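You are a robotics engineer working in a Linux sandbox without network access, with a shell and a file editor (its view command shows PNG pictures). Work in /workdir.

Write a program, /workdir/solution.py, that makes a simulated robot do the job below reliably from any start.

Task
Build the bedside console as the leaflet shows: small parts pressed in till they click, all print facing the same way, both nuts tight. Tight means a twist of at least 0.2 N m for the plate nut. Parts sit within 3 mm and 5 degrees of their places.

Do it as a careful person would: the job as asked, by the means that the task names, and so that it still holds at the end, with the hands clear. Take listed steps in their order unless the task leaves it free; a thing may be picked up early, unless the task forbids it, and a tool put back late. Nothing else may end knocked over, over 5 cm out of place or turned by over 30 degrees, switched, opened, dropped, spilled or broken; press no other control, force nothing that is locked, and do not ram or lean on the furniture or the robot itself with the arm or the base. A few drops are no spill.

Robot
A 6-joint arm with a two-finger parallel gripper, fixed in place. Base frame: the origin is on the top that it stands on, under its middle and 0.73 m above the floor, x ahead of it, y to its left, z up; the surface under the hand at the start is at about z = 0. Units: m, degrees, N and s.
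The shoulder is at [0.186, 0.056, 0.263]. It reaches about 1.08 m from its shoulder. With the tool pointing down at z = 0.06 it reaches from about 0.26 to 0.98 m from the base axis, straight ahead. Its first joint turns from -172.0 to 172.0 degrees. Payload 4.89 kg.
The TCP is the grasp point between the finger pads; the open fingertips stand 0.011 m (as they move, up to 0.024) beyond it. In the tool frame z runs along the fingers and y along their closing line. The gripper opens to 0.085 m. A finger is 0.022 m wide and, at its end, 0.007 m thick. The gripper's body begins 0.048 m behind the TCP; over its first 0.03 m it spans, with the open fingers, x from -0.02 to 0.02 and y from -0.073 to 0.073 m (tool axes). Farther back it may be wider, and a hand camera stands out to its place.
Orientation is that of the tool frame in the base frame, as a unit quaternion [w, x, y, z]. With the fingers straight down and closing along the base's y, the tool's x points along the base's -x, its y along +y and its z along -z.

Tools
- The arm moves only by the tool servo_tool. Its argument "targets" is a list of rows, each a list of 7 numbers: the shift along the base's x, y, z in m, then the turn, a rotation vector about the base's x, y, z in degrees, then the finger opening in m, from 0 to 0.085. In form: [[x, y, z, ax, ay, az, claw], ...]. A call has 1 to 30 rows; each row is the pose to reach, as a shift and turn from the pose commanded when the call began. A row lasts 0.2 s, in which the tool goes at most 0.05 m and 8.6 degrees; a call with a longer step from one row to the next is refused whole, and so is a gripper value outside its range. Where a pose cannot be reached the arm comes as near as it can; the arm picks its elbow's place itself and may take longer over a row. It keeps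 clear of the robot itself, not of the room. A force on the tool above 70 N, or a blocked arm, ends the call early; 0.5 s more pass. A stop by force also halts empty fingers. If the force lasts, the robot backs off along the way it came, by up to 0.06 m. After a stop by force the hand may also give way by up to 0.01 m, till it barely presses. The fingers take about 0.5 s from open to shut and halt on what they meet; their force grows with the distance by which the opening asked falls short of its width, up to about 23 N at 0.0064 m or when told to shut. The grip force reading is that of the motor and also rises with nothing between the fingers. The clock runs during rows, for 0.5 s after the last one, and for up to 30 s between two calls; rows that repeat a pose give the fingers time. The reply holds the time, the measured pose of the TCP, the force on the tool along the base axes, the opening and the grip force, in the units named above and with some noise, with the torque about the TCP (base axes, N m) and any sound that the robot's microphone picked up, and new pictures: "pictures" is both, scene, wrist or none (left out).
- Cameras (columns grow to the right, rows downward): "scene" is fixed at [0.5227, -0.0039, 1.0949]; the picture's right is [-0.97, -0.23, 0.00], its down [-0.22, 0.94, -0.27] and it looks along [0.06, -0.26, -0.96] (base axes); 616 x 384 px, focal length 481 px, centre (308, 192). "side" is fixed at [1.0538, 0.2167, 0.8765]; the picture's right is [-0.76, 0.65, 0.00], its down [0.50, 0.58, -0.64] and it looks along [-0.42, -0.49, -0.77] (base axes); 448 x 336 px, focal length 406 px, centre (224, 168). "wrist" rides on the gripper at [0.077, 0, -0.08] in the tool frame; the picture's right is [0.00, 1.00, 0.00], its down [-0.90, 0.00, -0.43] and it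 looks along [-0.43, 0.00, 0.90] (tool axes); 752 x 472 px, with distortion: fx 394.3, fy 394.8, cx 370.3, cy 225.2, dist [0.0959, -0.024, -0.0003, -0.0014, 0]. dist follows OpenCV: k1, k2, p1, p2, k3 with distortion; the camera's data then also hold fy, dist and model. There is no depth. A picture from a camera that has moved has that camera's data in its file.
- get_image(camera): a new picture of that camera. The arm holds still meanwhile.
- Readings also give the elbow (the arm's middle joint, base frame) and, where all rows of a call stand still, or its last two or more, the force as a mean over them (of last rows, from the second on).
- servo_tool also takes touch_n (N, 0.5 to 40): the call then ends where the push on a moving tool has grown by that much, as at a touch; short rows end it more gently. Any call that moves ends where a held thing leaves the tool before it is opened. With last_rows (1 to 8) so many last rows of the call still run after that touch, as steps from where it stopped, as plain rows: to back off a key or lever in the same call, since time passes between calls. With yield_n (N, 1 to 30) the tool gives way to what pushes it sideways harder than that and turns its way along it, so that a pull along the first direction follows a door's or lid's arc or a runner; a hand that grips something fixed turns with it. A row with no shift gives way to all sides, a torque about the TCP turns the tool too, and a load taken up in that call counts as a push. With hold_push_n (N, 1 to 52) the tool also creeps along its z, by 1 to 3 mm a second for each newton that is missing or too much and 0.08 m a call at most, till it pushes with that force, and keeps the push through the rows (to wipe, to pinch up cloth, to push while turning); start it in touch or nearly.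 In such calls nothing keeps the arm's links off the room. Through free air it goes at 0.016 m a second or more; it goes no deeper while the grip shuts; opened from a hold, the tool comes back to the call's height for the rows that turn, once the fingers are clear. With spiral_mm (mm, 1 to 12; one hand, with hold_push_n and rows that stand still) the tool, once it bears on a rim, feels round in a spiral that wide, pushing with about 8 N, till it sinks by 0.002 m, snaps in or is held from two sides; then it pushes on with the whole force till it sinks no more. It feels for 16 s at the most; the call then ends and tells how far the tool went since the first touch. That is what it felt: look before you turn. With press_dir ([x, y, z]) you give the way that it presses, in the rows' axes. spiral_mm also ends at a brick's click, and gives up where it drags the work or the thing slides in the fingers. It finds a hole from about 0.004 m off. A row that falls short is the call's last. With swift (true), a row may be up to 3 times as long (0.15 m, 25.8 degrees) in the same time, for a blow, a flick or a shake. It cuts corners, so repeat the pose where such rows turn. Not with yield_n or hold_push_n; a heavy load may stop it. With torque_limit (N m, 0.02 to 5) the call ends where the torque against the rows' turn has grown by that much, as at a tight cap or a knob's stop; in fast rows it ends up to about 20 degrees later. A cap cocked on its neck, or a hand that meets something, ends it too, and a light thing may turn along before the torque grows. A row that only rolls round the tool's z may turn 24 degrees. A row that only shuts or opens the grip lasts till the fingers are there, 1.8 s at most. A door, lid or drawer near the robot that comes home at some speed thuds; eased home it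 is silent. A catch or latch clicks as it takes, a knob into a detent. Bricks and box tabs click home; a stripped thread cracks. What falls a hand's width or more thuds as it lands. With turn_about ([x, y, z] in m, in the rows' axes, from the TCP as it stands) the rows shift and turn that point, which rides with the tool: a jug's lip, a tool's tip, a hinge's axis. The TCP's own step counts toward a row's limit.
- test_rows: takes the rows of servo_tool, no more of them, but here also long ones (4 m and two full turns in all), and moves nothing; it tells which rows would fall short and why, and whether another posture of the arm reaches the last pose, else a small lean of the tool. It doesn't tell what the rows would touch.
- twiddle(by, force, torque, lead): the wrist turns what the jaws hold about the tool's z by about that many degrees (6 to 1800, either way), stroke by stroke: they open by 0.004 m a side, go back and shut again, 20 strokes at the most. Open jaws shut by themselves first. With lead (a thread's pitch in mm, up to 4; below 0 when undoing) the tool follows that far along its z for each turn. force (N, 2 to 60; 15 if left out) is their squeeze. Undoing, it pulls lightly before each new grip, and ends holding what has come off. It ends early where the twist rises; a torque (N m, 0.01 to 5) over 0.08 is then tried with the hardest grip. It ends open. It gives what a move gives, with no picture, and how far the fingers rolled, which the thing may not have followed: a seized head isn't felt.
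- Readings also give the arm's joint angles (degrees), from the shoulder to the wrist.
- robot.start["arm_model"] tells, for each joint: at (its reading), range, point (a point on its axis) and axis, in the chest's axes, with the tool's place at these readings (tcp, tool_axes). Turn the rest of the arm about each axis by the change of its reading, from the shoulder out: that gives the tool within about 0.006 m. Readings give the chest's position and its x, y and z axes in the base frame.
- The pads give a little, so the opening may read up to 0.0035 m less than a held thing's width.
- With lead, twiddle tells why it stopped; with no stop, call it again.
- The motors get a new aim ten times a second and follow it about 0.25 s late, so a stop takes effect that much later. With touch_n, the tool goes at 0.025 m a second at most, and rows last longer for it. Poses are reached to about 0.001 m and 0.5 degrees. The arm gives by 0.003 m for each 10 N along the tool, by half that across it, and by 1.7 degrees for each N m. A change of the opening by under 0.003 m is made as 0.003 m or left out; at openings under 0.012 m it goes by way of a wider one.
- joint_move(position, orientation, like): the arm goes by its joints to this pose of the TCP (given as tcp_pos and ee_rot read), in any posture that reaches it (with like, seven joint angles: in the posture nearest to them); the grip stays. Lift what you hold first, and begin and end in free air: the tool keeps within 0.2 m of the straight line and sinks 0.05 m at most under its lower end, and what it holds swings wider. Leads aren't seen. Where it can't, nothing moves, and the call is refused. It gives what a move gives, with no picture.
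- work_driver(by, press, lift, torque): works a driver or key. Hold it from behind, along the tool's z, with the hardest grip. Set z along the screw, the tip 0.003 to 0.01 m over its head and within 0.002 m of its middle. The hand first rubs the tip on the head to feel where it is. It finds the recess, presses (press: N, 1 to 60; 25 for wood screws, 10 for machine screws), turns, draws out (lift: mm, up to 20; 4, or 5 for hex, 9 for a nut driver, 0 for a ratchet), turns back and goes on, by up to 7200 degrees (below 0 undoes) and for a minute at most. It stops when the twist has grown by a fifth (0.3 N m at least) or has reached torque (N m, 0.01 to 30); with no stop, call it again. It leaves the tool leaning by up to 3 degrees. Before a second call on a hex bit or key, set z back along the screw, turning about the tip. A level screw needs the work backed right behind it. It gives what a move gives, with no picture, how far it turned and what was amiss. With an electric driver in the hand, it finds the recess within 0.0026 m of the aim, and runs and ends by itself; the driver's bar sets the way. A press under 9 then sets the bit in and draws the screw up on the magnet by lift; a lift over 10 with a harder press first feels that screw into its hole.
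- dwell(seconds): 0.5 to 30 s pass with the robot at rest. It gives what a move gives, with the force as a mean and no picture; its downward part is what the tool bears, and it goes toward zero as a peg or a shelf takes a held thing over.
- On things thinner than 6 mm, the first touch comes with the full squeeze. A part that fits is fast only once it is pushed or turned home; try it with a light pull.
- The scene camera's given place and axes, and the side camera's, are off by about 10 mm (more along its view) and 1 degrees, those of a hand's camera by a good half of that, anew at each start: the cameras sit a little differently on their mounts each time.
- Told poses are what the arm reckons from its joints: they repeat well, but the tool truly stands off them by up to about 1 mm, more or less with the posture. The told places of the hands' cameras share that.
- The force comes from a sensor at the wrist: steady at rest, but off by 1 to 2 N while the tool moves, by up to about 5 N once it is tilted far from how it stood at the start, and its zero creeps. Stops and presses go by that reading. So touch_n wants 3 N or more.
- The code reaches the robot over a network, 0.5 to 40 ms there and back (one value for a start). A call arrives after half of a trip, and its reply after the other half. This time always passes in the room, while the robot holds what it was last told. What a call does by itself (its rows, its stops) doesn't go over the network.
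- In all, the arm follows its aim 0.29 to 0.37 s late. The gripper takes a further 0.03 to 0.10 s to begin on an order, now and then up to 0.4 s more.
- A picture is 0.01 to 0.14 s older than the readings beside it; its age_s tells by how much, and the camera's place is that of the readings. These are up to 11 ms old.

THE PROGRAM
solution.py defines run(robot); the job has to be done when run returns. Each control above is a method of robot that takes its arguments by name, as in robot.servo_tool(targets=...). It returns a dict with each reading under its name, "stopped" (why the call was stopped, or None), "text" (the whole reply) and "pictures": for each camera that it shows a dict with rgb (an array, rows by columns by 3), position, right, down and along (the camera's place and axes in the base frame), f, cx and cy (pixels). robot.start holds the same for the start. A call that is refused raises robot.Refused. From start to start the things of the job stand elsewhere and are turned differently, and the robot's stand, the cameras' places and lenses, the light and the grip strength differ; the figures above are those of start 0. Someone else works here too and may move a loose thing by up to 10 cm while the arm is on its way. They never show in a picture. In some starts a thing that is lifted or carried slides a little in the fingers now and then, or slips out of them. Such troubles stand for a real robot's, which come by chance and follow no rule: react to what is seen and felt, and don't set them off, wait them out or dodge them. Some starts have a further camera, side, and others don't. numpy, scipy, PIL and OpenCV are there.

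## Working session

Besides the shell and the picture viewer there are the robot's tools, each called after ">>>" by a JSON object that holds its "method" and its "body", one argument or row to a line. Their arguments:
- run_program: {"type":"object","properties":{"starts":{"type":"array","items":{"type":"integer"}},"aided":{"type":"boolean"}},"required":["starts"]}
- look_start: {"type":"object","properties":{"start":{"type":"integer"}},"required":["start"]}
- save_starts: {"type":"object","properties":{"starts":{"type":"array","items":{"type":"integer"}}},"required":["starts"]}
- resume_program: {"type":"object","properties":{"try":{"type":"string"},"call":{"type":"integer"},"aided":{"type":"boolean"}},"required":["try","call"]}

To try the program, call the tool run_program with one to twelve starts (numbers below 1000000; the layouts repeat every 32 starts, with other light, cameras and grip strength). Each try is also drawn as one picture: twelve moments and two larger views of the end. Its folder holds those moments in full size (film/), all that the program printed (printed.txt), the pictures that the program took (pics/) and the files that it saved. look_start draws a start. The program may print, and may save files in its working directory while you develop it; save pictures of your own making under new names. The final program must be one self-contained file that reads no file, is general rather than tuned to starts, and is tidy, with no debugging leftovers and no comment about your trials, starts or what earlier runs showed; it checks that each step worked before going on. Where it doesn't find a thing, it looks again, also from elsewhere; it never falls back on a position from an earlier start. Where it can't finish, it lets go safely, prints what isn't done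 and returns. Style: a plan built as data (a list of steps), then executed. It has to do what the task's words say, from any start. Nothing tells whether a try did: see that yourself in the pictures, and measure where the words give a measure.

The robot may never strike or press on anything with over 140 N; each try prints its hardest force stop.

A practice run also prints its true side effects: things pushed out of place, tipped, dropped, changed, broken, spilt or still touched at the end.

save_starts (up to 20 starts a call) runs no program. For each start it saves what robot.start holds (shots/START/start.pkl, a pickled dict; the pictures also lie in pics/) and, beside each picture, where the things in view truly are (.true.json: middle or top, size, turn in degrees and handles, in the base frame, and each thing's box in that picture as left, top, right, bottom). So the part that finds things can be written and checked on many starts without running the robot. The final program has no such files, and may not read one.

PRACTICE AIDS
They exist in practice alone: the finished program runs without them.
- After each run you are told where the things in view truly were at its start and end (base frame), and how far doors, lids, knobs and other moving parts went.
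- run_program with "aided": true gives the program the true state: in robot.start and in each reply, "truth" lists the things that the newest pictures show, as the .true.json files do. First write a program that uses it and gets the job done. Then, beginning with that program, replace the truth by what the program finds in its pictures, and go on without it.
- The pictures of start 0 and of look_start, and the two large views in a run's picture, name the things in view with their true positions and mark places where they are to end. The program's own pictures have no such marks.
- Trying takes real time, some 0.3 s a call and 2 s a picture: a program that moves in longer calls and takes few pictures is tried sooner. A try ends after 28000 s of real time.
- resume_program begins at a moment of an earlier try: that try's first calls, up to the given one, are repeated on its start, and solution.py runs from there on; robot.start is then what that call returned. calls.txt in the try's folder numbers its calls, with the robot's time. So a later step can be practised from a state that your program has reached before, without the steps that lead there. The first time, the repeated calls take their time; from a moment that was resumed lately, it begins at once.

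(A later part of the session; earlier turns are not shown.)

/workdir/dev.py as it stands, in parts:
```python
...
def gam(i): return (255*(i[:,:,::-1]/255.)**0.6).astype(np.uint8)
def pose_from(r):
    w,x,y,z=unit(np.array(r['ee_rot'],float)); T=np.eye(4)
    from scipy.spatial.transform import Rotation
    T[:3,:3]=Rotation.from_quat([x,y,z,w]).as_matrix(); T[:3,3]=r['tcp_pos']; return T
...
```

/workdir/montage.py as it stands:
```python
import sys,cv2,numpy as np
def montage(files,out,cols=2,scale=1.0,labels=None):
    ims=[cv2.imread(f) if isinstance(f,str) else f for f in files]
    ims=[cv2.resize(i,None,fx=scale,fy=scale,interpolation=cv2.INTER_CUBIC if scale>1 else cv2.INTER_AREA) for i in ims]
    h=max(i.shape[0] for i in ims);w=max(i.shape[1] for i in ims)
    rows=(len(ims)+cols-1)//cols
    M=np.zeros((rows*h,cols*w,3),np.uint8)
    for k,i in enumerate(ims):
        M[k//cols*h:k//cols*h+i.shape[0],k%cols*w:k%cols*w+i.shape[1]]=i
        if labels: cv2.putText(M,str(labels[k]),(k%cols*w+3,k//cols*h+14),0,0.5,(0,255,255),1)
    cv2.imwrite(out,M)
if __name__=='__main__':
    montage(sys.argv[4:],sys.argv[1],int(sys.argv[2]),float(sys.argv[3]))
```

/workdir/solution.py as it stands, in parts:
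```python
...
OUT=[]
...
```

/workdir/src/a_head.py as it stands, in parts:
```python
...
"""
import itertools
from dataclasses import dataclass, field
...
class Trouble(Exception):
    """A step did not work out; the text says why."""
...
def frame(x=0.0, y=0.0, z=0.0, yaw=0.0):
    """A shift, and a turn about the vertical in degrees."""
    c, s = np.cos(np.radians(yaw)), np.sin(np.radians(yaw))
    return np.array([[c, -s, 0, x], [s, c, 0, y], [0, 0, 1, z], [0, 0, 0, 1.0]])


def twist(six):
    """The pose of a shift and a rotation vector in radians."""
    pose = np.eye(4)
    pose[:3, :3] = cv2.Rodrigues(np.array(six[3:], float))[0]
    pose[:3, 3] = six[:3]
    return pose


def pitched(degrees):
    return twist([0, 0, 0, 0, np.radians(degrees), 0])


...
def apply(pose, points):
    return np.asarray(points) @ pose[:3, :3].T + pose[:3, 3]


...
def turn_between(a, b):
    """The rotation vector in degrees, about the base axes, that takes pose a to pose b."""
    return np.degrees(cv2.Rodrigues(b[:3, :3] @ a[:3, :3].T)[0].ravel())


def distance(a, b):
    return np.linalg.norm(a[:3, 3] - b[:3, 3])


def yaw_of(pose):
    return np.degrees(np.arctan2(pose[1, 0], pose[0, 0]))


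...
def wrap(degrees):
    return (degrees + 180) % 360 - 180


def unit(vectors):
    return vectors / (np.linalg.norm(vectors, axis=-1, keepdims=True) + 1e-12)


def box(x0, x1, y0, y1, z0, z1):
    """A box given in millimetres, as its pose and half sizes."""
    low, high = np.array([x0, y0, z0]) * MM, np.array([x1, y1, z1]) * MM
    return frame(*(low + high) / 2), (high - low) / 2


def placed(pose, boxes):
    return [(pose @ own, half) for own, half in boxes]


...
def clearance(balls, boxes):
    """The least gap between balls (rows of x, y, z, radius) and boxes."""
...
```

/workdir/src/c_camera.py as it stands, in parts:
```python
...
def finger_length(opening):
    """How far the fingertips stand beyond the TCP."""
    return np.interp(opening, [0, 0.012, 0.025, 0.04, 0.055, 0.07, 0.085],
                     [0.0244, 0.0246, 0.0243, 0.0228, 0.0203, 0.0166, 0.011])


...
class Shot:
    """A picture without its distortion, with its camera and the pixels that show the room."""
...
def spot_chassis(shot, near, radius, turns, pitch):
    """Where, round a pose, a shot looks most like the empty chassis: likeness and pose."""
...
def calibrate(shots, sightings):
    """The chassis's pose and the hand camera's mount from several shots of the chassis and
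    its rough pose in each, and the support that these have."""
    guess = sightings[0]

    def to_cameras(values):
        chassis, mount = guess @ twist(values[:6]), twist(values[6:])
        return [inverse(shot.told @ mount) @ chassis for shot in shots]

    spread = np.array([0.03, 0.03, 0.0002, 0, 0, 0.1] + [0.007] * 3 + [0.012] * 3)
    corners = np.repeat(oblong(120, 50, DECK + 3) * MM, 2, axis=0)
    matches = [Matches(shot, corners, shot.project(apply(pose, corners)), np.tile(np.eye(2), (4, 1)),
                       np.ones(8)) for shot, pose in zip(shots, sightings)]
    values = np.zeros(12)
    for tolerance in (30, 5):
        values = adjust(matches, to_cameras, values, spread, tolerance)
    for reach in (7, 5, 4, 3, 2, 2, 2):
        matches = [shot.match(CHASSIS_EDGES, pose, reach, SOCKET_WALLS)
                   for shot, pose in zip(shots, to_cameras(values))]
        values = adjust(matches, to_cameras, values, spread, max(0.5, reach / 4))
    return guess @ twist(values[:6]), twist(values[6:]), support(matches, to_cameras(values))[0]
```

View /workdir/tmp/m1.png

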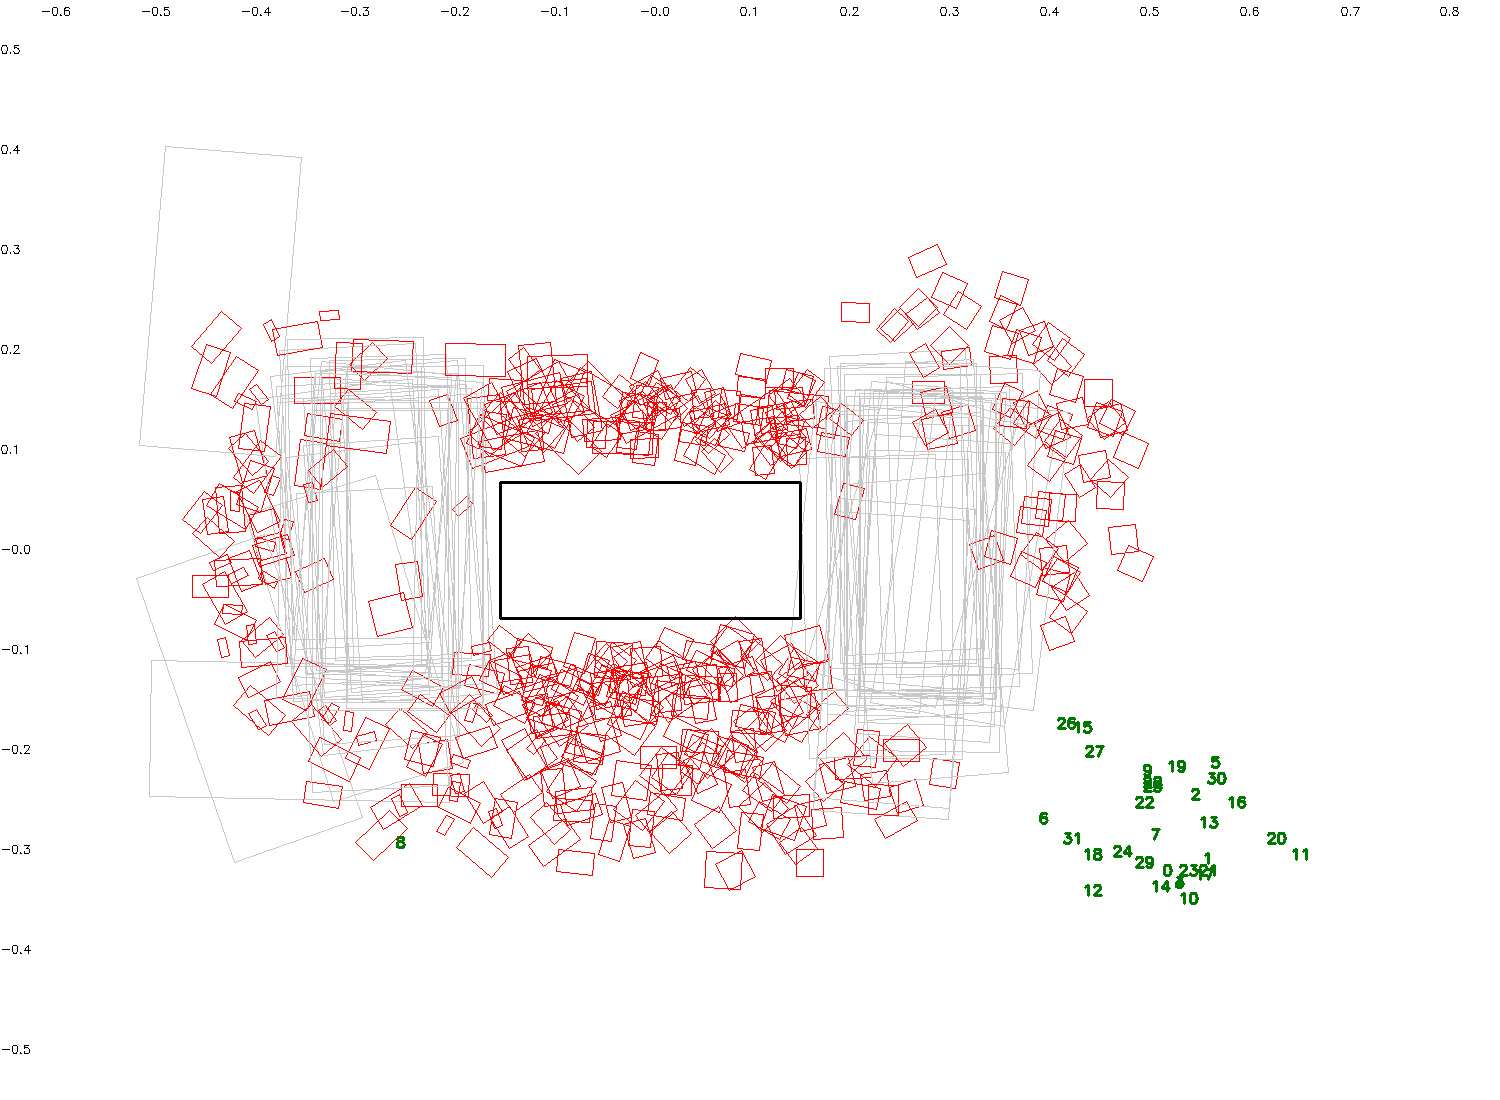

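View /workdir/runs/006_start0/film.png

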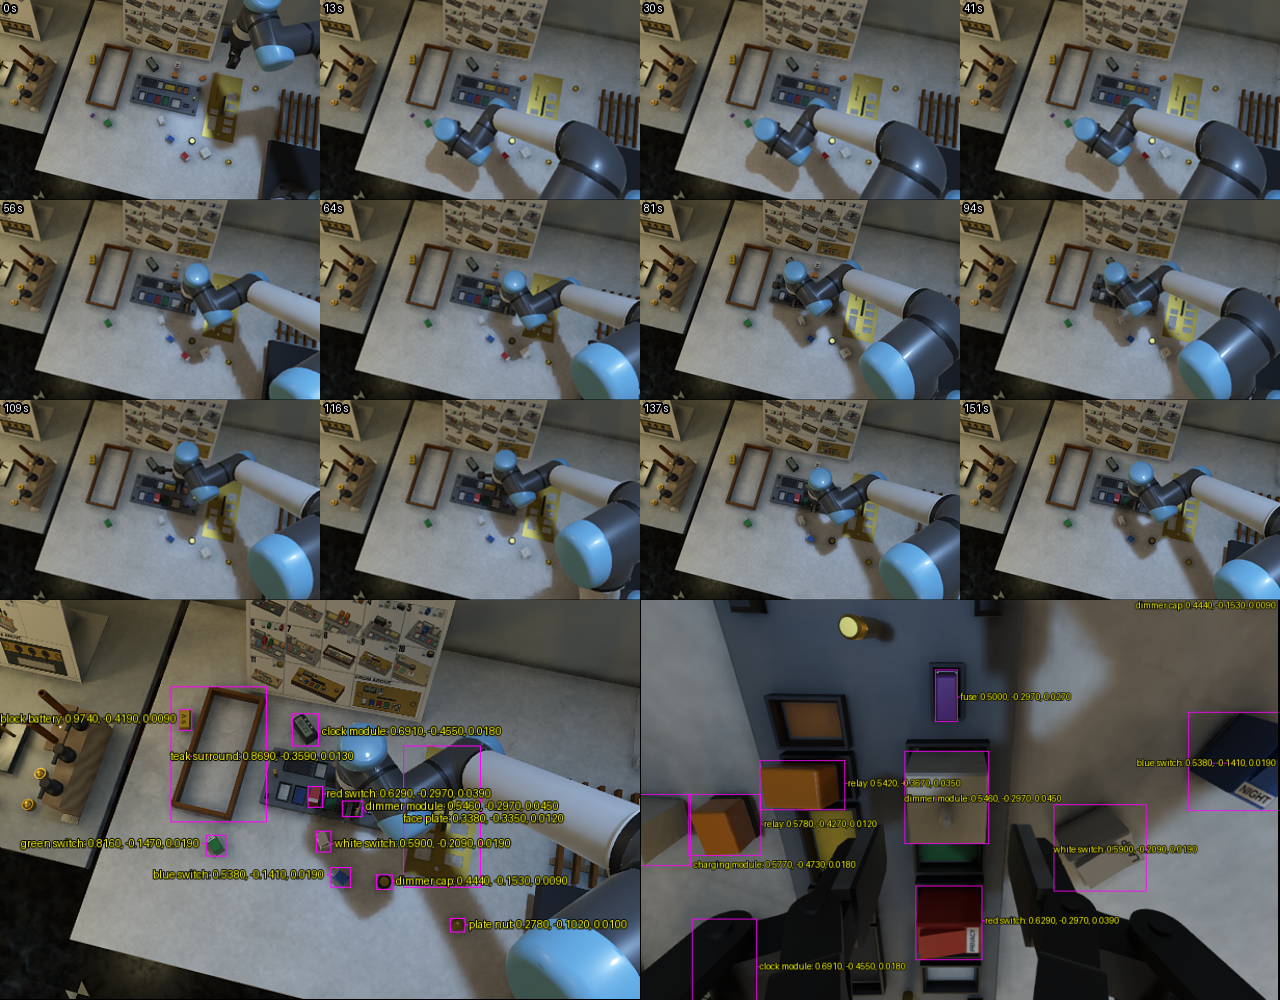

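```bash
cd /workdir; python3 - <<'E'
import re
s=open('src/c_camera.py').read()
s=s.replace("spread = np.array([0.03, 0.03, 0.0002, 0, 0, 0.1]","spread = np.array([0.03, 0.03, 0.001, 0, 0, 0.1]")
open('src/c_camera.py','w').write(s)
E
cat > src/d_arm.py <<'E'


# ---------------------------------------------------------------- the arm's shape and reach

FIRST_JOINT = np.array([0.06, 0.0, 0.263])
UPPER_ARM, FOREARM = 0.425, 0.392
STAND_BOXES = [box(-110, 160, -215, 135, 55, 105), box(-30, 150, -90, 90, 105, 330),
               box(-110, -30, -210, -130, 0, 105)]


def tool_pose(point, yaw, lean=0.0):
    """The tool at a point, pointing down with its camera facing `yaw`, then tipped that way."""
    return frame(*point, yaw) @ pitched(180 - lean)


def heading(tool):
    return np.degrees(np.arctan2(-tool[0, 1], tool[1, 1]))


def bearing(pose):
    """Direction in degrees and distance of a pose from the first joint."""
    x, y = pose[:2, 3] - FIRST_JOINT[:2]
    return np.degrees(np.arctan2(y, x)), np.hypot(x, y)


def posture(tool):
    """The first and the last joint's angles and balls round the links; None if out of reach."""
    wrist = tool[:3, 3] - 0.242 * tool[:3, 2]
    x, y, _ = wrist - FIRST_JOINT
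    if np.hypot(x, y) < 0.15:
        return None
    swing = np.arctan2(y, x) - np.arcsin(0.134 / np.hypot(x, y))
    ahead = np.array([np.cos(swing), np.sin(swing), 0])
    left = np.array([-ahead[1], ahead[0], 0])
    pivot = unit(np.cross(left, tool[:3, 2]))
    roll = np.degrees(np.arctan2(-pivot @ tool[:3, 1], pivot @ tool[:3, 0]))
    knuckle = wrist + 0.1 * pivot
    out, up = (knuckle - FIRST_JOINT) @ ahead, knuckle[2] - FIRST_JOINT[2]
    span = np.hypot(out, up)
    if not 0.135 < span < 0.808 or out < 0 or abs(roll) > 172 or abs(swing) > np.radians(165):
        return None
    rise = np.arctan2(up, out) + np.arccos(
        (span ** 2 + UPPER_ARM ** 2 - FOREARM ** 2) / (2 * UPPER_ARM * span))
    elbow = FIRST_JOINT + UPPER_ARM * (np.cos(rise) * ahead + np.sin(rise) * UP)
    links = [(elbow + 0.138 * left, elbow - 0.01 * left, 0.065, 3),
             (elbow + 0.007 * left, knuckle - 0.127 * left, 0.048, 12),
             (knuckle - 0.145 * left, knuckle, 0.05, 5), (knuckle + 0.015 * pivot, wrist, 0.05, 4),
             (wrist - 0.015 * tool[:3, 2], wrist + 0.1 * tool[:3, 2], 0.048, 4)]
    balls = np.vstack([np.c_[np.linspace(a, b, count), np.full(count, radius)]
                       for a, b, radius, count in links])
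    return np.degrees(swing), roll, balls


@functools.lru_cache(maxsize=None)
def hand_balls(opening):
    """Balls round the fingers, their linkage, the gripper's body and the camera."""
    gap, tip = opening / 2, finger_length(opening)
    side = [(x, gap + 0.0035, tip - 0.003 - z, 0.0035)
            for x in (-0.008, -0.003, 0.003, 0.008) for z in np.arange(0, 0.034, 0.0055)]
    side += [(x, gap + 0.007 + z / 7, tip - z, 0.004)
             for x in (-0.004, 0.004) for z in np.arange(0.007, 0.034, 0.006)]
    side += [(x, gap + y, tip - 0.046, 0.012) for x in (-0.008, 0.008) for y in (0.012, 0.026)]
    side += [(0, y, -0.062, 0.018) for y in (0.01, 0.035, 0.056)]
    body = [(0, 0, z, 0.042) for z in (-0.09, -0.115, -0.14)]
    body += [(0.083, 0, -0.092, 0.024), (0.055, 0, -0.11, 0.022), (-0.045, 0, -0.09, 0.026)]
    return np.array(side + [(x, -y, z, r) for x, y, z, r in side] + body)


def balls_in(boxes):
    """Balls that fill boxes."""
    rows = []
    for pose, half in boxes:
        radius = max(half.min(), 0.005)
        axes = [np.linspace(-max(h - radius, 0), max(h - radius, 0), int(h / max(radius, 0.01)) + 1)
                for h in half]
        rows += [(*apply(pose, point), radius) for point in itertools.product(*axes)]
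    return np.array(rows)


def room_for(tool, carried, obstacles):
    """The least gap to the obstacles of the balls that the tool carries and, less a further
    allowance, of the arm; negative in a collision or out of reach."""
    arm = posture(tool)
    if arm is None:
        return -1.0
    balls = np.vstack([np.c_[apply(tool, carried[:, :3]), carried[:, 3]], arm[2] + [0, 0, 0, 0.008]])
    return min(clearance(balls, obstacles), (balls[:, 2] - balls[:, 3]).min() + 0.002)


def line(start, goal, pace=0.04, turn_pace=7.0):
    """Poses along the straight way to a goal, at most one pace apart."""
    turn = turn_between(start, goal)
    count = int(max(distance(start, goal) / pace, np.linalg.norm(turn) / turn_pace)) + 1
    poses = []
    for share in np.linspace(0, 1, count + 1)[1:]:
        pose = twist([0, 0, 0, *np.radians(turn) * share]) @ start
        pose[:3, 3] = start[:3, 3] + share * (goal[:3, 3] - start[:3, 3])
        poses.append(pose)
    return poses


def polar(tool):
    """A tool pose as bearing, distance, height, heading and lean."""
    yaw = heading(tool)
    forward = tool[:2, 2] @ [np.cos(np.radians(yaw)), np.sin(np.radians(yaw))]
    return np.array([*bearing(tool), tool[2, 3], yaw, np.degrees(np.arctan2(forward, -tool[2, 2]))])


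def from_polar(direction, radius, height, yaw, lean):
    x, y, _ = FIRST_JOINT + apply(frame(yaw=direction), [radius, 0, 0])
    return tool_pose((x, y, height), yaw, lean)


def sweep(start, goal, speed):
    """Poses on an arc round the first joint, the hand turning the way that its joint allows."""
    (swing_a, roll_a, _), (swing_b, roll_b, _) = posture(start), posture(goal)
    first = polar(start)
    change = polar(goal) - first
    turn = swing_b - swing_a - (roll_b - roll_a)
    change[3] = turn + wrap(change[3] - turn)
    length = np.linalg.norm([np.radians(change[0]) * (first[1] + max(change[1], 0)), *change[1:3]])
    count = int(max(length / 0.042, np.hypot(*change[3:]) / 7.0) / speed) + 1
    return [from_polar(*first + share * change) for share in np.linspace(0, 1, count + 1)[1:-1]] + [goal]


def lifted(tool, height):
    """The tool brought up to a height, drawn in or pushed out as far as its reach demands."""
    direction, radius, z, yaw, lean = polar(tool)
    for shift in sorted(np.arange(-0.2, 0.1, 0.01), key=abs):
        pose = from_polar(direction, radius + shift, max(z, height), yaw, lean)
        if posture(pose):
            return pose
    return None


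def route(start, goal, carried, obstacles, speed=1.0):
    """A free way between two poses over the lowest height that has one, or None."""
    least = min(0.012, room_for(start, carried, obstacles), room_for(goal, carried, obstacles))
    for height in (0.0, 0.13, 0.2, 0.28, 0.36, 0.44):
        first, last = lifted(start, height), lifted(goal, height)
        if first is None or last is None or not posture(goal):
            continue
        across = sweep(first, last, speed)
        if min(room_for(pose, carried, obstacles) for pose in across) < 0.02:
            continue
        up, down = line(start, first, 0.04 * speed), line(last, goal, 0.03 * speed)
        if all(room_for(pose, carried, obstacles) >= least - 0.002 for pose in up[:-1] + down[:-1]):
            poses = [start] + up + across + down
            return [b for a, b in zip(poses, poses[1:]) if np.abs(a - b).max() > 1e-6] or [goal]
    return None


# ---------------------------------------------------------------- moving the arm

class Arm:
    """Sends poses to the robot and keeps its last readings."""

    def __init__(self, robot):
        self.robot, self.sounds = robot, ""
        self.read(robot.start)
        self.aim, self.opening = self.pose, min(self.width, 0.085)

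    def read(self, reply):
        self.reply = reply
        w, *axis = unit(np.array(reply["ee_rot"], float))
        turn = unit(np.array(axis)) * 2 * np.arctan2(np.linalg.norm(axis), w)
        self.pose = twist([*reply["tcp_pos"], *turn])
        self.width = reply["grip_width"]
        self.force = np.array(reply.get("mean force", reply["contact_force"]))
        self.sounds += " ".join(row for row in reply["text"].splitlines() if row.startswith("heard"))
        return reply

    def rows(self, poses):
        return [[*map(float, pose[:3, 3] - self.aim[:3, 3]), *map(float, turn_between(self.aim, pose)),
                 float(self.opening)] for pose in poses]

    def send(self, poses, **options):
        """One call through these poses; tells why it stopped early, if it did."""
        reply = self.read(self.robot.servo_tool(targets=self.rows(poses), **options))
        self.aim = self.pose if reply["stopped"] else poses[-1]
        return reply["stopped"]

    def follow(self, poses):
        """Goes through free air."""
        for first in range(0, len(poses), 22):
            stopped = self.send(poses[first:first + 22])
            if stopped:
                raise Trouble(stopped)
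        goal = poses[-1]
        if distance(self.pose, goal) > 0.003:
            self.aim = self.pose
            self.send(line(self.aim, goal))

    def shot(self, mount):
        self.send([self.aim], pictures="wrist")
        return Shot(self.reply["pictures"]["wrist"], mount, self.pose, self.width)
E
sed -i 's/^import itertools/import functools\nimport itertools/' src/a_head.py
cat > build.py <<'E'
import sys,glob
parts=[open(f).read() for f in sorted(glob.glob('/workdir/src/[a-y]_*.py'))]
extra=[open(f).read() for f in sys.argv[1:]]
open('/workdir/solution.py','w').write(''.join(parts)+''.join('\n\n'+e for e in extra))
E
cat > tmp/x_survey.py <<'E'
import pickle
def run(robot):
    arm=Arm(robot); OUT=[]; I=np.eye(4)
    best=(-1,None)
    for name in ('scene','side'):
        if name in robot.start['pictures']:
            s=spot_chassis(Shot(robot.start['pictures'][name]),frame(0.45,0),0.65,range(0,360,5),0.005)
            print(name,s[0],s[1][:2,3],yaw_of(s[1]))
            if s[0]>best[0]: best=s
    ch=best[1]
    def obstacles():
        leaf=ch@frame(-0.04,0.2)@twist([0,0,0,np.radians(-26),0,0])
        return STAND_BOXES+placed(leaf,[box(-230,230,0,100,0,320)])+placed(ch,[box(-1000,1000,400,600,0,1000)]+CHASSIS_BOXES)
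    def look(X,Y,h,turn=0,leans=(0,12,24,36,48),tag=''):
        P=ch@frame(X,Y); az,r=bearing(P)
        for lean in leans:
            for dy in (0,25,-25,50,-50,90,-90,150,-150):
                goal=tool_pose(P[:3,3],az-12+turn+dy,lean)@frame(z=-h)
                if room_for(goal,hand_balls(0.085),obstacles())<0.025: continue
                way=route(arm.aim,goal,hand_balls(0.085),obstacles())
                if way is None: continue
                t=robot.test_rows(targets=arm.rows([goal]))
                if 'would fall short' in t and 'no clear' in t['text']: print('short',X,Y,lean,dy,t['text']); continue
                arm.follow(way); s=arm.shot(I); arm.reply['tag']=(tag,X,Y); OUT.append(arm.reply); return s
        print('no view',X,Y)
    s=look(0,0,0.3,tag='first'); l,ch=spot_chassis(s,ch,0.06,range(-10,11,2),0.003); print(l,ch[:2,3],yaw_of(ch))
    for X,Y,h,turn,lean in ((0,0,0.17,-110,0),(-0.05,0,0.13,0,0),(0.05,0,0.13,80,0),(0,0,0.17,160,0),(0,0,0.2,20,25)):
        look(X,Y,h,turn,(lean,12,24),'cal')
    for k,X in enumerate((0.38,0.13,-0.13,-0.38)):
        for Y in (-0.24,-0.03,0.18)[::1 if k%2==0 else -1]: look(X,Y,0.27,tag='survey')
    print(arm.reply['clock'])
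    pickle.dump((ch,OUT),open('out.pkl','wb'))
E
python3 build.py tmp/x_survey.py; cat > tmp/t8.py <<'E'
exec(open('/workdir/dev.py').read())
o=pickle.load(open('runs/005_start0/out.pkl','rb'))
for r in o[:30:3]:
    T=pose_from(r); p=posture(T); print(r['joint angles'],p[:2],r['elbow'],p[2][3], polar(T), np.abs(from_polar(*polar(T))-T).max())
t=time.time(); w=route(pose_from(o[0]),pose_from(o[29]),hand_balls(0.085),STAND_BOXES+CHASSIS_BOXES*10); print(len(w),time.time()-t,len(hand_balls(0.085)))
E
python3 tmp/t8.py
```

```text
[-42.7, 26.4, 0.0, 99.0, 125.3, 90.1, 47.3] (np.float64(-42.68696900161322), np.float64(47.31314525112627)) [0.2039, -0.123, 0.6439] [ 0.204 -0.123  0.644  0.048] [-30.301   0.623   0.174 -90.     -0.   ] 0.0028288486545963794
[-44.9, 18.4, 0.0, 130.3, 174.0, 88.0, -4.4] (np.float64(-44.92905680480562), np.float64(-4.381340891873367)) [0.1601, -0.09, 0.6659] [ 0.16  -0.09   0.666  0.048] [-29.868   0.55    0.156 -40.055  25.45 ] 0.0008768013964763621
[-44.4, 26.6, 0.0, 98.6, 125.4, 90.1, -89.4] (np.float64(-44.44060082946424), np.float64(-89.46899116190184)) [0.201, -0.128, 0.6429] [ 0.201 -0.128  0.643  0.048] [-32.11    0.626   0.175  45.028  -0.088] 0.003694267388594749Traceback (most recent call last):
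  File "/workdir/tmp/t8.py", line 4, in <module>
    T=pose_from(r); p=posture(T); print(r['joint angles'],p[:2],r['elbow'],p[2][3], polar(T), np.abs(from_polar(*polar(T))-T).max())
                                                          ~^^^^
TypeError: 'NoneType' object is not subscriptable
```

>>> {"method": "run_program", "body": {
  "starts": [0,2,6,8,11,15],
  "aided": true
}}

```text
start 0: the program ran to its end; ended at 67 s after 54 calls; force stops 0; side effects: none; picture: runs/008_start0/film.png
truly, at the start (base frame, m): teak surround middle [0.869, -0.359, 0.013], turned -90.0 degrees; face plate middle [0.338, -0.335, 0.012], turned -90.0 degrees; block battery middle [0.974, -0.419, 0.009], turned -74.0 degrees; relay middle [0.451, -0.442, 0.012], turned -49.0 degrees; relay middle [0.578, -0.427, 0.012], turned 91.0 degrees; fuse middle [0.892, -0.162, 0.012], turned -121.0 degrees; clock module middle [0.691, -0.455, 0.018], turned -42.0 degrees; charging module middle [0.577, -0.473, 0.018], turned -7.0 degrees; dimmer module middle [0.38, -0.118, 0.022], turned 133.0 degrees; white switch middle [0.59, -0.209, 0.019], turned -146.0 degrees; blue switch middle [0.538, -0.141, 0.019], turned 63.0 degrees; red switch middle [0.459, -0.083, 0.019], turned -126.0 degrees; green switch middle [0.816, -0.147, 0.019], turned 47.0 degrees; dimmer cap middle [0.444, -0.153, 0.009], turned 151.0 degrees; plate nut middle [0.278, -0.102, 0.01], turned 81.0 degrees; plate nut middle [0.21, -0.449, 0.01], turned -39.0 degrees
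truly, at the end (base frame, m): teak surround middle [0.869, -0.359, 0.013], turned -90.0 degrees; face plate middle [0.338, -0.335, 0.012], turned -90.0 degrees; block battery middle [0.974, -0.419, 0.009], turned -74.0 degrees; relay middle [0.451, -0.442, 0.012], turned -49.0 degrees; relay middle [0.578, -0.427, 0.012], turned 91.0 degrees; fuse middle [0.892, -0.162, 0.012], turned -121.0 degrees; clock module middle [0.691, -0.455, 0.018], turned -42.0 degrees; charging module middle [0.577, -0.473, 0.018], turned -7.0 degrees; dimmer module middle [0.38, -0.118, 0.022], turned 133.0 degrees; white switch middle [0.59, -0.209, 0.019], turned -146.0 degrees; blue switch middle [0.538, -0.141, 0.019], turned 63.0 degrees; red switch middle [0.459, -0.083, 0.019], turned -126.0 degrees; green switch middle [0.816, -0.147, 0.019], turned 47.0 degrees; dimmer cap middle [0.444, -0.153, 0.009], turned 151.0 degrees; plate nut middle [0.278, -0.102, 0.01], turned 81.0 degrees; plate nut middle [0.21, -0.449, 0.01], turned -39.0 degrees
scene 0.8695843815803528 [ 0.575 -0.325] 180.0
side 0.8616058826446533 [ 0.59  -0.335] 180.0
0.7789264917373657 [ 0.596 -0.328] 180.0
66.8

start 2: the program ran to its end; ended at 67 s after 54 calls; force stops 0; side effects: none; picture: runs/008_start2/film.png
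truly, at the start (base frame, m): teak surround middle [0.95, -0.068, 0.013], turned -1.0 degrees; face plate middle [0.327, -0.233, 0.012], turned -86.0 degrees; block battery middle [0.94, -0.335, 0.009], turned -98.0 degrees; relay middle [0.622, -0.365, 0.012], turned 173.0 degrees; relay middle [0.551, -0.378, 0.012], turned -125.0 degrees; fuse middle [0.788, -0.293, 0.012], turned -140.0 degrees; clock module middle [0.453, -0.39, 0.018], turned -5.0 degrees; charging module middle [0.936, -0.224, 0.018], turned 114.0 degrees; dimmer module middle [0.378, -0.038, 0.022], turned 52.0 degrees; white switch middle [0.551, -0.058, 0.019], turned 87.0 degrees; blue switch middle [0.676, -0.379, 0.019], turned -141.0 degrees; red switch middle [0.729, -0.006, 0.019], turned 125.0 degrees; green switch middle [0.668, -0.118, 0.019], turned -114.0 degrees; dimmer cap middle [0.184, -0.258, 0.009], turned -51.0 degrees; plate nut middle [0.182, -0.185, 0.01], turned -36.0 degrees; plate nut middle [0.198, -0.434, 0.01], turned -139.0 degrees
truly, at the end (base frame, m): teak surround middle [0.95, -0.068, 0.013], turned -1.0 degrees; face plate middle [0.327, -0.233, 0.012], turned -86.0 degrees; block battery middle [0.94, -0.335, 0.009], turned -98.0 degrees; relay middle [0.622, -0.365, 0.012], turned 173.0 degrees; relay middle [0.551, -0.378, 0.012], turned -125.0 degrees; fuse middle [0.788, -0.293, 0.012], turned -140.0 degrees; clock module middle [0.453, -0.39, 0.018], turned -5.0 degrees; charging module middle [0.936, -0.224, 0.018], turned 114.0 degrees; dimmer module middle [0.378, -0.038, 0.022], turned 52.0 degrees; white switch middle [0.551, -0.058, 0.019], turned 87.0 degrees; blue switch middle [0.676, -0.379, 0.019], turned -141.0 degrees; red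 switch middle [0.729, -0.006, 0.019], turned 125.0 degrees; green switch middle [0.668, -0.118, 0.019], turned -114.0 degrees; dimmer cap middle [0.184, -0.258, 0.009], turned -51.0 degrees; plate nut middle [0.182, -0.185, 0.01], turned -36.0 degrees; plate nut middle [0.198, -0.434, 0.01], turned -139.0 degrees
scene 0.8796250224113464 [ 0.6  -0.25] 180.0
side 0.8066431283950806 [ 0.585 -0.25 ] 180.0
0.7607216238975525 [ 0.6   -0.232] 180.0
67.4

start 6: the program ran to its end; ended at 72 s after 57 calls; force stops 0; side effects: none; picture: runs/008_start6/film.png
truly, at the start (base frame, m): teak surround middle [0.696, -0.308, 0.013], turned -85.0 degrees; face plate middle [0.201, -0.215, 0.012], turned -91.0 degrees; block battery middle [0.843, -0.337, 0.009], turned -108.0 degrees; relay middle [0.48, -0.432, 0.012], turned -37.0 degrees; relay middle [0.27, -0.401, 0.012], turned 168.0 degrees; fuse middle [0.841, -0.104, 0.012], turned 119.0 degrees; clock module middle [0.558, -0.433, 0.018], turned 30.0 degrees; charging module middle [0.339, -0.393, 0.018], turned 100.0 degrees; dimmer module middle [0.485, -0.163, 0.022], turned -93.0 degrees; white switch middle [0.482, -0.021, 0.019], turned 14.0 degrees; blue switch middle [0.679, -0.028, 0.019], turned -90.0 degrees; red switch middle [0.537, -0.072, 0.019], turned 111.0 degrees; green switch middle [0.836, -0.186, 0.019], turned 129.0 degrees; dimmer cap middle [0.383, 0.004, 0.009], turned -54.0 degrees; plate nut middle [0.14, -0.402, 0.01], turned -162.0 degrees; plate nut middle [0.087, -0.535, 0.01], turned 73.0 degrees
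truly, at the end (base frame, m): teak surround middle [0.696, -0.308, 0.013], turned -85.0 degrees; face plate middle [0.201, -0.215, 0.012], turned -91.0 degrees; block battery middle [0.843, -0.337, 0.009], turned -108.0 degrees; relay middle [0.48, -0.432, 0.012], turned -37.0 degrees; relay middle [0.27, -0.401, 0.012], turned 168.0 degrees; fuse middle [0.841, -0.104, 0.012], turned 119.0 degrees; clock module middle [0.558, -0.433, 0.018], turned 30.0 degrees; charging module middle [0.339, -0.393, 0.018], turned 100.0 degrees; dimmer module middle [0.485, -0.163, 0.022], turned -93.0 degrees; white switch middle [0.482, -0.021, 0.019], turned 14.0 degrees; blue switch middle [0.679, -0.028, 0.019], turned -90.0 degrees; red switch middle [0.537, -0.072, 0.019], turned 111.0 degrees; green switch middle [0.836, -0.186, 0.019], turned 129.0 degrees; dimmer cap middle [0.383, 0.004, 0.009], turned -54.0 degrees; plate nut middle [0.14, -0.402, 0.01], turned -162.0 degrees; plate nut middle [0.087, -0.535, 0.01], turned 73.0 degrees
scene 0.9304465055465698 [ 0.45  -0.275] 180.0
side 0.807608425617218 [ 0.45 -0.28] 180.0
0.7912726402282715 [ 0.453 -0.275] 180.0
71.7

start 8: the program ran to its end; ended at 78 s after 71 calls; force stops 0; side effects: none; picture: runs/008_start8/film.png
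truly, at the start (base frame, m): teak surround middle [0.284, 0.236, 0.013], turned 44.0 degrees; face plate middle [0.634, -0.161, 0.012], turned 45.0 degrees; block battery middle [0.267, 0.467, 0.009], turned 27.0 degrees; relay middle [0.408, -0.122, 0.012], turned -43.0 degrees; relay middle [0.803, -0.225, 0.012], turned 167.0 degrees; fuse middle [0.232, -0.027, 0.012], turned 3.0 degrees; clock module middle [0.542, 0.129, 0.018], turned 164.0 degrees; charging module middle [0.628, 0.005, 0.018], turned 57.0 degrees; dimmer module middle [0.44, -0.192, 0.022], turned -124.0 degrees; white switch middle [0.44, -0.267, 0.019], turned 48.0 degrees; blue switch middle [0.341, -0.049, 0.019], turned 41.0 degrees; red switch middle [0.433, -0.335, 0.019], turned -105.0 degrees; green switch middle [0.234, 0.381, 0.019], turned -5.0 degrees; dimmer cap middle [0.265, -0.184, 0.009], turned -93.0 degrees; plate nut middle [0.346, -0.284, 0.01], turned 81.0 degrees; plate nut middle [0.828, -0.092, 0.01], turned -132.0 degrees
truly, at the end (base frame, m): teak surround middle [0.284, 0.236, 0.013], turned 44.0 degrees; face plate middle [0.634, -0.161, 0.012], turned 45.0 degrees; block battery middle [0.267, 0.467, 0.009], turned 27.0 degrees; relay middle [0.408, -0.122, 0.012], turned -43.0 degrees; relay middle [0.803, -0.225, 0.012], turned 167.0 degrees; fuse middle [0.232, -0.027, 0.012], turned 3.0 degrees; clock module middle [0.542, 0.129, 0.018], turned 164.0 degrees; charging module middle [0.628, 0.005, 0.018], turned 57.0 degrees; dimmer module middle [0.44, -0.192, 0.022], turned -124.0 degrees; white switch middle [0.44, -0.267, 0.019], turned 48.0 degrees; blue switch middle [0.341, -0.049, 0.019], turned 41.0 degrees; red switch middle [0.433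, -0.335, 0.019], turned -105.0 degrees; green switch middle [0.234, 0.381, 0.019], turned -5.0 degrees; dimmer cap middle [0.265, -0.184, 0.009], turned -93.0 degrees; plate nut middle [0.346, -0.284, 0.01], turned 81.0 degrees; plate nut middle [0.828, -0.092, 0.01], turned -132.0 degrees
et the robot's body; short by 0.079 m and 6.0 degrees; no clear posture reaches the last pose from here; it does with the tool turned by [13.0, 8.0, 0.0] degrees about the base axes)
short -0.38 -0.03 0 50 would fall short: row 1 (row 1: the arm would meet the robot's body; short by 0.079 m and 23.0 degrees; no clear posture reaches the last pose from here; it does with the tool turned by [7.0, 13.0, 0.0] degrees about the base axes)
short -0.38 -0.03 0 -50 would fall short: row 1 (row 1: the arm would meet the robot's body; short by 0.079 m and 15.0 degrees; no clear posture reaches the last pose from here; it does with the tool turned by [9.0, 12.0, 0.0] degrees about the base axes)
short -0.38 -0.03 0 90 would fall short: row 1 (row 1: the arm would meet the robot's body; short by 0.078 m and 38.0 degrees; no clear posture reaches the last pose from here; it does with the tool turned by [8.0, 13.0, 0.0] degrees about the base axes)
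short -0.38 -0.03 0 -90 would fall short: row 1 (row 1: the arm would meet the robot's body; short by 0.079 m and 30.0 degrees; no clear posture reaches the last pose from here; it does with the tool turned by [8.0, 13.0, 0.0] degrees about the base axes)
short -0.38 -0.03 0 150 would fall short: row 1 (row 1: the arm would meet the robot's body; short by 0.078 m and 60.0 degrees; no clear posture reaches the last pose from here; it does with the tool turned by [13.0, 7.0, 0.0] degrees about the base axes)
short -0.38 -0.03 0 -150 would fall short: row 1 (row 1: the arm would meet the robot's body; short by 0.078 m and 51.0 degrees; no clear posture reaches the last pose from here; it does with the tool turned by [11.0, 10.0, 0.0] degrees about the base axes)
short -0.38 -0.03 12 -25 would fall short: row 1 (row 1: the arm would meet the robot's body; short by 0.148 m and 10.0 degrees; no clear posture reaches the last pose from here; it does with the tool turned by [3.0, 15.0, 2.0] degrees about the base axes)
short -0.38 -0.24 12 150 would fall short: row 1 (row 1: the arm would meet the robot's body; short by 0.154 m and 144.0 degrees; no clear posture reaches the last pose from here; it does with the tool turned by [15.0, -1.0, -1.0] degrees about the base axes)
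short -0.38 -0.24 12 -150 would fall short: row 1 (row 1: the arm would meet the robot's body; short by 0.21 m and 156.0 degrees; no clear posture reaches the last pose from here; it does with the tool turned by [3.0, -15.0, 2.0] degrees about the base axes)
77.9

start 11: the program ran to its end; ended at 65 s after 54 calls; force stops 0; side effects: none; picture: runs/008_start11/film.png
truly, at the start (base frame, m): teak surround middle [0.977, -0.342, 0.013], turned -96.0 degrees; face plate middle [0.438, -0.335, 0.012], turned -90.0 degrees; block battery middle [0.868, -0.007, 0.009], turned -40.0 degrees; relay middle [0.826, -0.495, 0.012], turned -143.0 degrees; relay middle [0.551, -0.449, 0.012], turned -85.0 degrees; fuse middle [1.002, -0.138, 0.012], turned 84.0 degrees; clock module middle [0.752, -0.465, 0.018], turned 135.0 degrees; charging module middle [0.597, -0.492, 0.018], turned -102.0 degrees; dimmer module middle [0.72, -0.129, 0.022], turned -36.0 degrees; white switch middle [0.614, -0.198, 0.019], turned 29.0 degrees; blue switch middle [0.736, -0.019, 0.019], turned -18.0 degrees; red switch middle [0.6, -0.028, 0.019], turned -6.0 degrees; green switch middle [0.549, -0.138, 0.019], turned 149.0 degrees; dimmer cap middle [0.821, -0.205, 0.009], turned 49.0 degrees; plate nut middle [0.252, -0.466, 0.01], turned 90.0 degrees; plate nut middle [0.311, -0.308, 0.01], turned 144.0 degrees
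truly, at the end (base frame, m): teak surround middle [0.977, -0.342, 0.013], turned -96.0 degrees; face plate middle [0.438, -0.335, 0.012], turned -90.0 degrees; block battery middle [0.868, -0.007, 0.009], turned -40.0 degrees; relay middle [0.826, -0.495, 0.012], turned -143.0 degrees; relay middle [0.551, -0.449, 0.012], turned -85.0 degrees; fuse middle [1.002, -0.138, 0.012], turned 84.0 degrees; clock module middle [0.752, -0.465, 0.018], turned 135.0 degrees; charging module middle [0.597, -0.492, 0.018], turned -102.0 degrees; dimmer module middle [0.72, -0.129, 0.022], turned -36.0 degrees; white switch middle [0.614, -0.198, 0.019], turned 29.0 degrees; blue switch middle [0.736, -0.019, 0.019], turned -18.0 degrees; red switch middle [0.6, -0.028, 0.019], turned -6.0 degrees; green switch middle [0.549, -0.138, 0.019], turned 149.0 degrees; dimmer cap middle [0.821, -0.205, 0.009], turned 49.0 degrees; plate nut middle [0.252, -0.466, 0.01], turned 90.0 degrees; plate nut middle [0.311, -0.308, 0.01], turned 144.0 degrees
scene 0.9032843112945557 [ 0.7  -0.31] 180.0
side 0.8612192869186401 [ 0.695 -0.325] 180.0
0.81589275598526 [ 0.697 -0.325] 180.0
64.9

start 15: the program ran to its end; ended at 73 s after 56 calls; force stops 0; side effects: none; picture: runs/008_start15/film.png
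truly, at the start (base frame, m): teak surround middle [0.652, 0.331, 0.013], turned -41.0 degrees; face plate middle [0.288, -0.037, 0.012], turned -49.0 degrees; block battery middle [0.813, 0.437, 0.009], turned -40.0 degrees; relay middle [0.531, -0.017, 0.012], turned 130.0 degrees; relay middle [0.507, 0.032, 0.012], turned -59.0 degrees; fuse middle [0.874, 0.336, 0.012], turned -8.0 degrees; clock module middle [0.587, 0.091, 0.018], turned -51.0 degrees; charging module middle [0.496, -0.231, 0.018], turned -22.0 degrees; dimmer module middle [0.315, 0.358, 0.022], turned 98.0 degrees; white switch middle [0.308, 0.189, 0.019], turned -127.0 degrees; blue switch middle [0.546, 0.574, 0.019], turned 126.0 degrees; red switch middle [0.465, 0.292, 0.019], turned -152.0 degrees; green switch middle [0.389, 0.252, 0.019], turned 154.0 degrees; dimmer cap middle [0.146, 0.181, 0.009], turned -136.0 degrees; plate nut middle [0.33, -0.261, 0.01], turned -81.0 degrees; plate nut middle [0.218, -0.241, 0.01], turned -68.0 degrees
truly, at the end (base frame, m): teak surround middle [0.652, 0.331, 0.013], turned -41.0 degrees; face plate middle [0.288, -0.037, 0.012], turned -49.0 degrees; block battery middle [0.813, 0.437, 0.009], turned -40.0 degrees; relay middle [0.531, -0.017, 0.012], turned 130.0 degrees; relay middle [0.507, 0.032, 0.012], turned -59.0 degrees; fuse middle [0.874, 0.336, 0.012], turned -8.0 degrees; clock module middle [0.587, 0.091, 0.018], turned -51.0 degrees; charging module middle [0.496, -0.231, 0.018], turned -22.0 degrees; dimmer module middle [0.315, 0.358, 0.022], turned 98.0 degrees; white switch middle [0.308, 0.189, 0.019], turned -127.0 degrees; blue switch middle [0.546, 0.574, 0.019], turned 126.0 degrees; red switch middle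 [0.465, 0.292, 0.019], turned -152.0 degrees; green switch middle [0.389, 0.252, 0.019], turned 154.0 degrees; dimmer cap middle [0.146, 0.181, 0.009], turned -136.0 degrees; plate nut middle [0.33, -0.261, 0.01], turned -81.0 degrees; plate nut middle [0.218, -0.241, 0.01], turned -68.0 degrees
scene 0.8898894190788269 [0.48889087 0.16617009] -135.0
side 0.840052604675293 [0.48181981 0.16617009] -135.0
0.7538881301879883 [0.47616295 0.15344217] -135.0
short 0.38 -0.24 24 150 would fall short: row 1 (row 1: the arm would meet the robot's body; short by 0.313 m and 140.0 degrees; no clear posture reaches the last pose from here; it does with the tool turned by [-28.0, 10.0, 0.0] degrees about the base axes)
73.3
```

```bash
cd /workdir; cut -c1-150 runs/008_start8/printed.txt; cat > tmp/t9.py <<'E'
exec(open('/workdir/dev.py').read())
k=sys.argv[1]
ch,o=pickle.load(open(f'runs/008_start{k}/out.pkl','rb'))
montage([gam(r['pictures']['wrist']['rgb']) for r in o],'tmp/m1.png',4,0.62,[str(r['tag']) for r in o])
E
python3 tmp/t9.py 8
```

```text
scene 0.7020147442817688 [0.45353553 0.03181981] -45.000000000000014
side 0.653012216091156 [0.46414214 0.00707107] -45.000000000000014
0.7840648889541626 [0.44717157 0.01697056] -45.000000000000014
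short -0.38 -0.03 0 0 would fall short: row 1 (row 1: the arm would meet the robot's body; short by 0.079 m and 4.0 degrees; no clear posture reaches 
short -0.38 -0.03 0 25 would fall short: row 1 (row 1: the arm would meet the robot's body; short by 0.079 m and 13.0 degrees; no clear posture reache
short -0.38 -0.03 0 -25 would fall short: row 1 (row 1: the arm would meet the robot's body; short by 0.079 m and 6.0 degrees; no clear posture reache
short -0.38 -0.03 0 50 would fall short: row 1 (row 1: the arm would meet the robot's body; short by 0.079 m and 23.0 degrees; no clear posture reache
short -0.38 -0.03 0 -50 would fall short: row 1 (row 1: the arm would meet the robot's body; short by 0.079 m and 15.0 degrees; no clear posture reach
short -0.38 -0.03 0 90 would fall short: row 1 (row 1: the arm would meet the robot's body; short by 0.078 m and 38.0 degrees; no clear posture reache
short -0.38 -0.03 0 -90 would fall short: row 1 (row 1: the arm would meet the robot's body; short by 0.079 m and 30.0 degrees; no clear posture reach
short -0.38 -0.03 0 150 would fall short: row 1 (row 1: the arm would meet the robot's body; short by 0.078 m and 60.0 degrees; no clear posture reach
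short -0.38 -0.03 0 -150 would fall short: row 1 (row 1: the arm would meet the robot's body; short by 0.078 m and 51.0 degrees; no clear posture reac
short -0.38 -0.03 12 -25 would fall short: row 1 (row 1: the arm would meet the robot's body; short by 0.148 m and 10.0 degrees; no clear posture reac
short -0.38 -0.24 12 150 would fall short: row 1 (row 1: the arm would meet the robot's body; short by 0.154 m and 144.0 degrees; no clear posture rea
short -0.38 -0.24 12 -150 would fall short: row 1 (row 1: the arm would meet the robot's body; short by 0.21 m and 156.0 degrees; no clear posture rea
77.9
```

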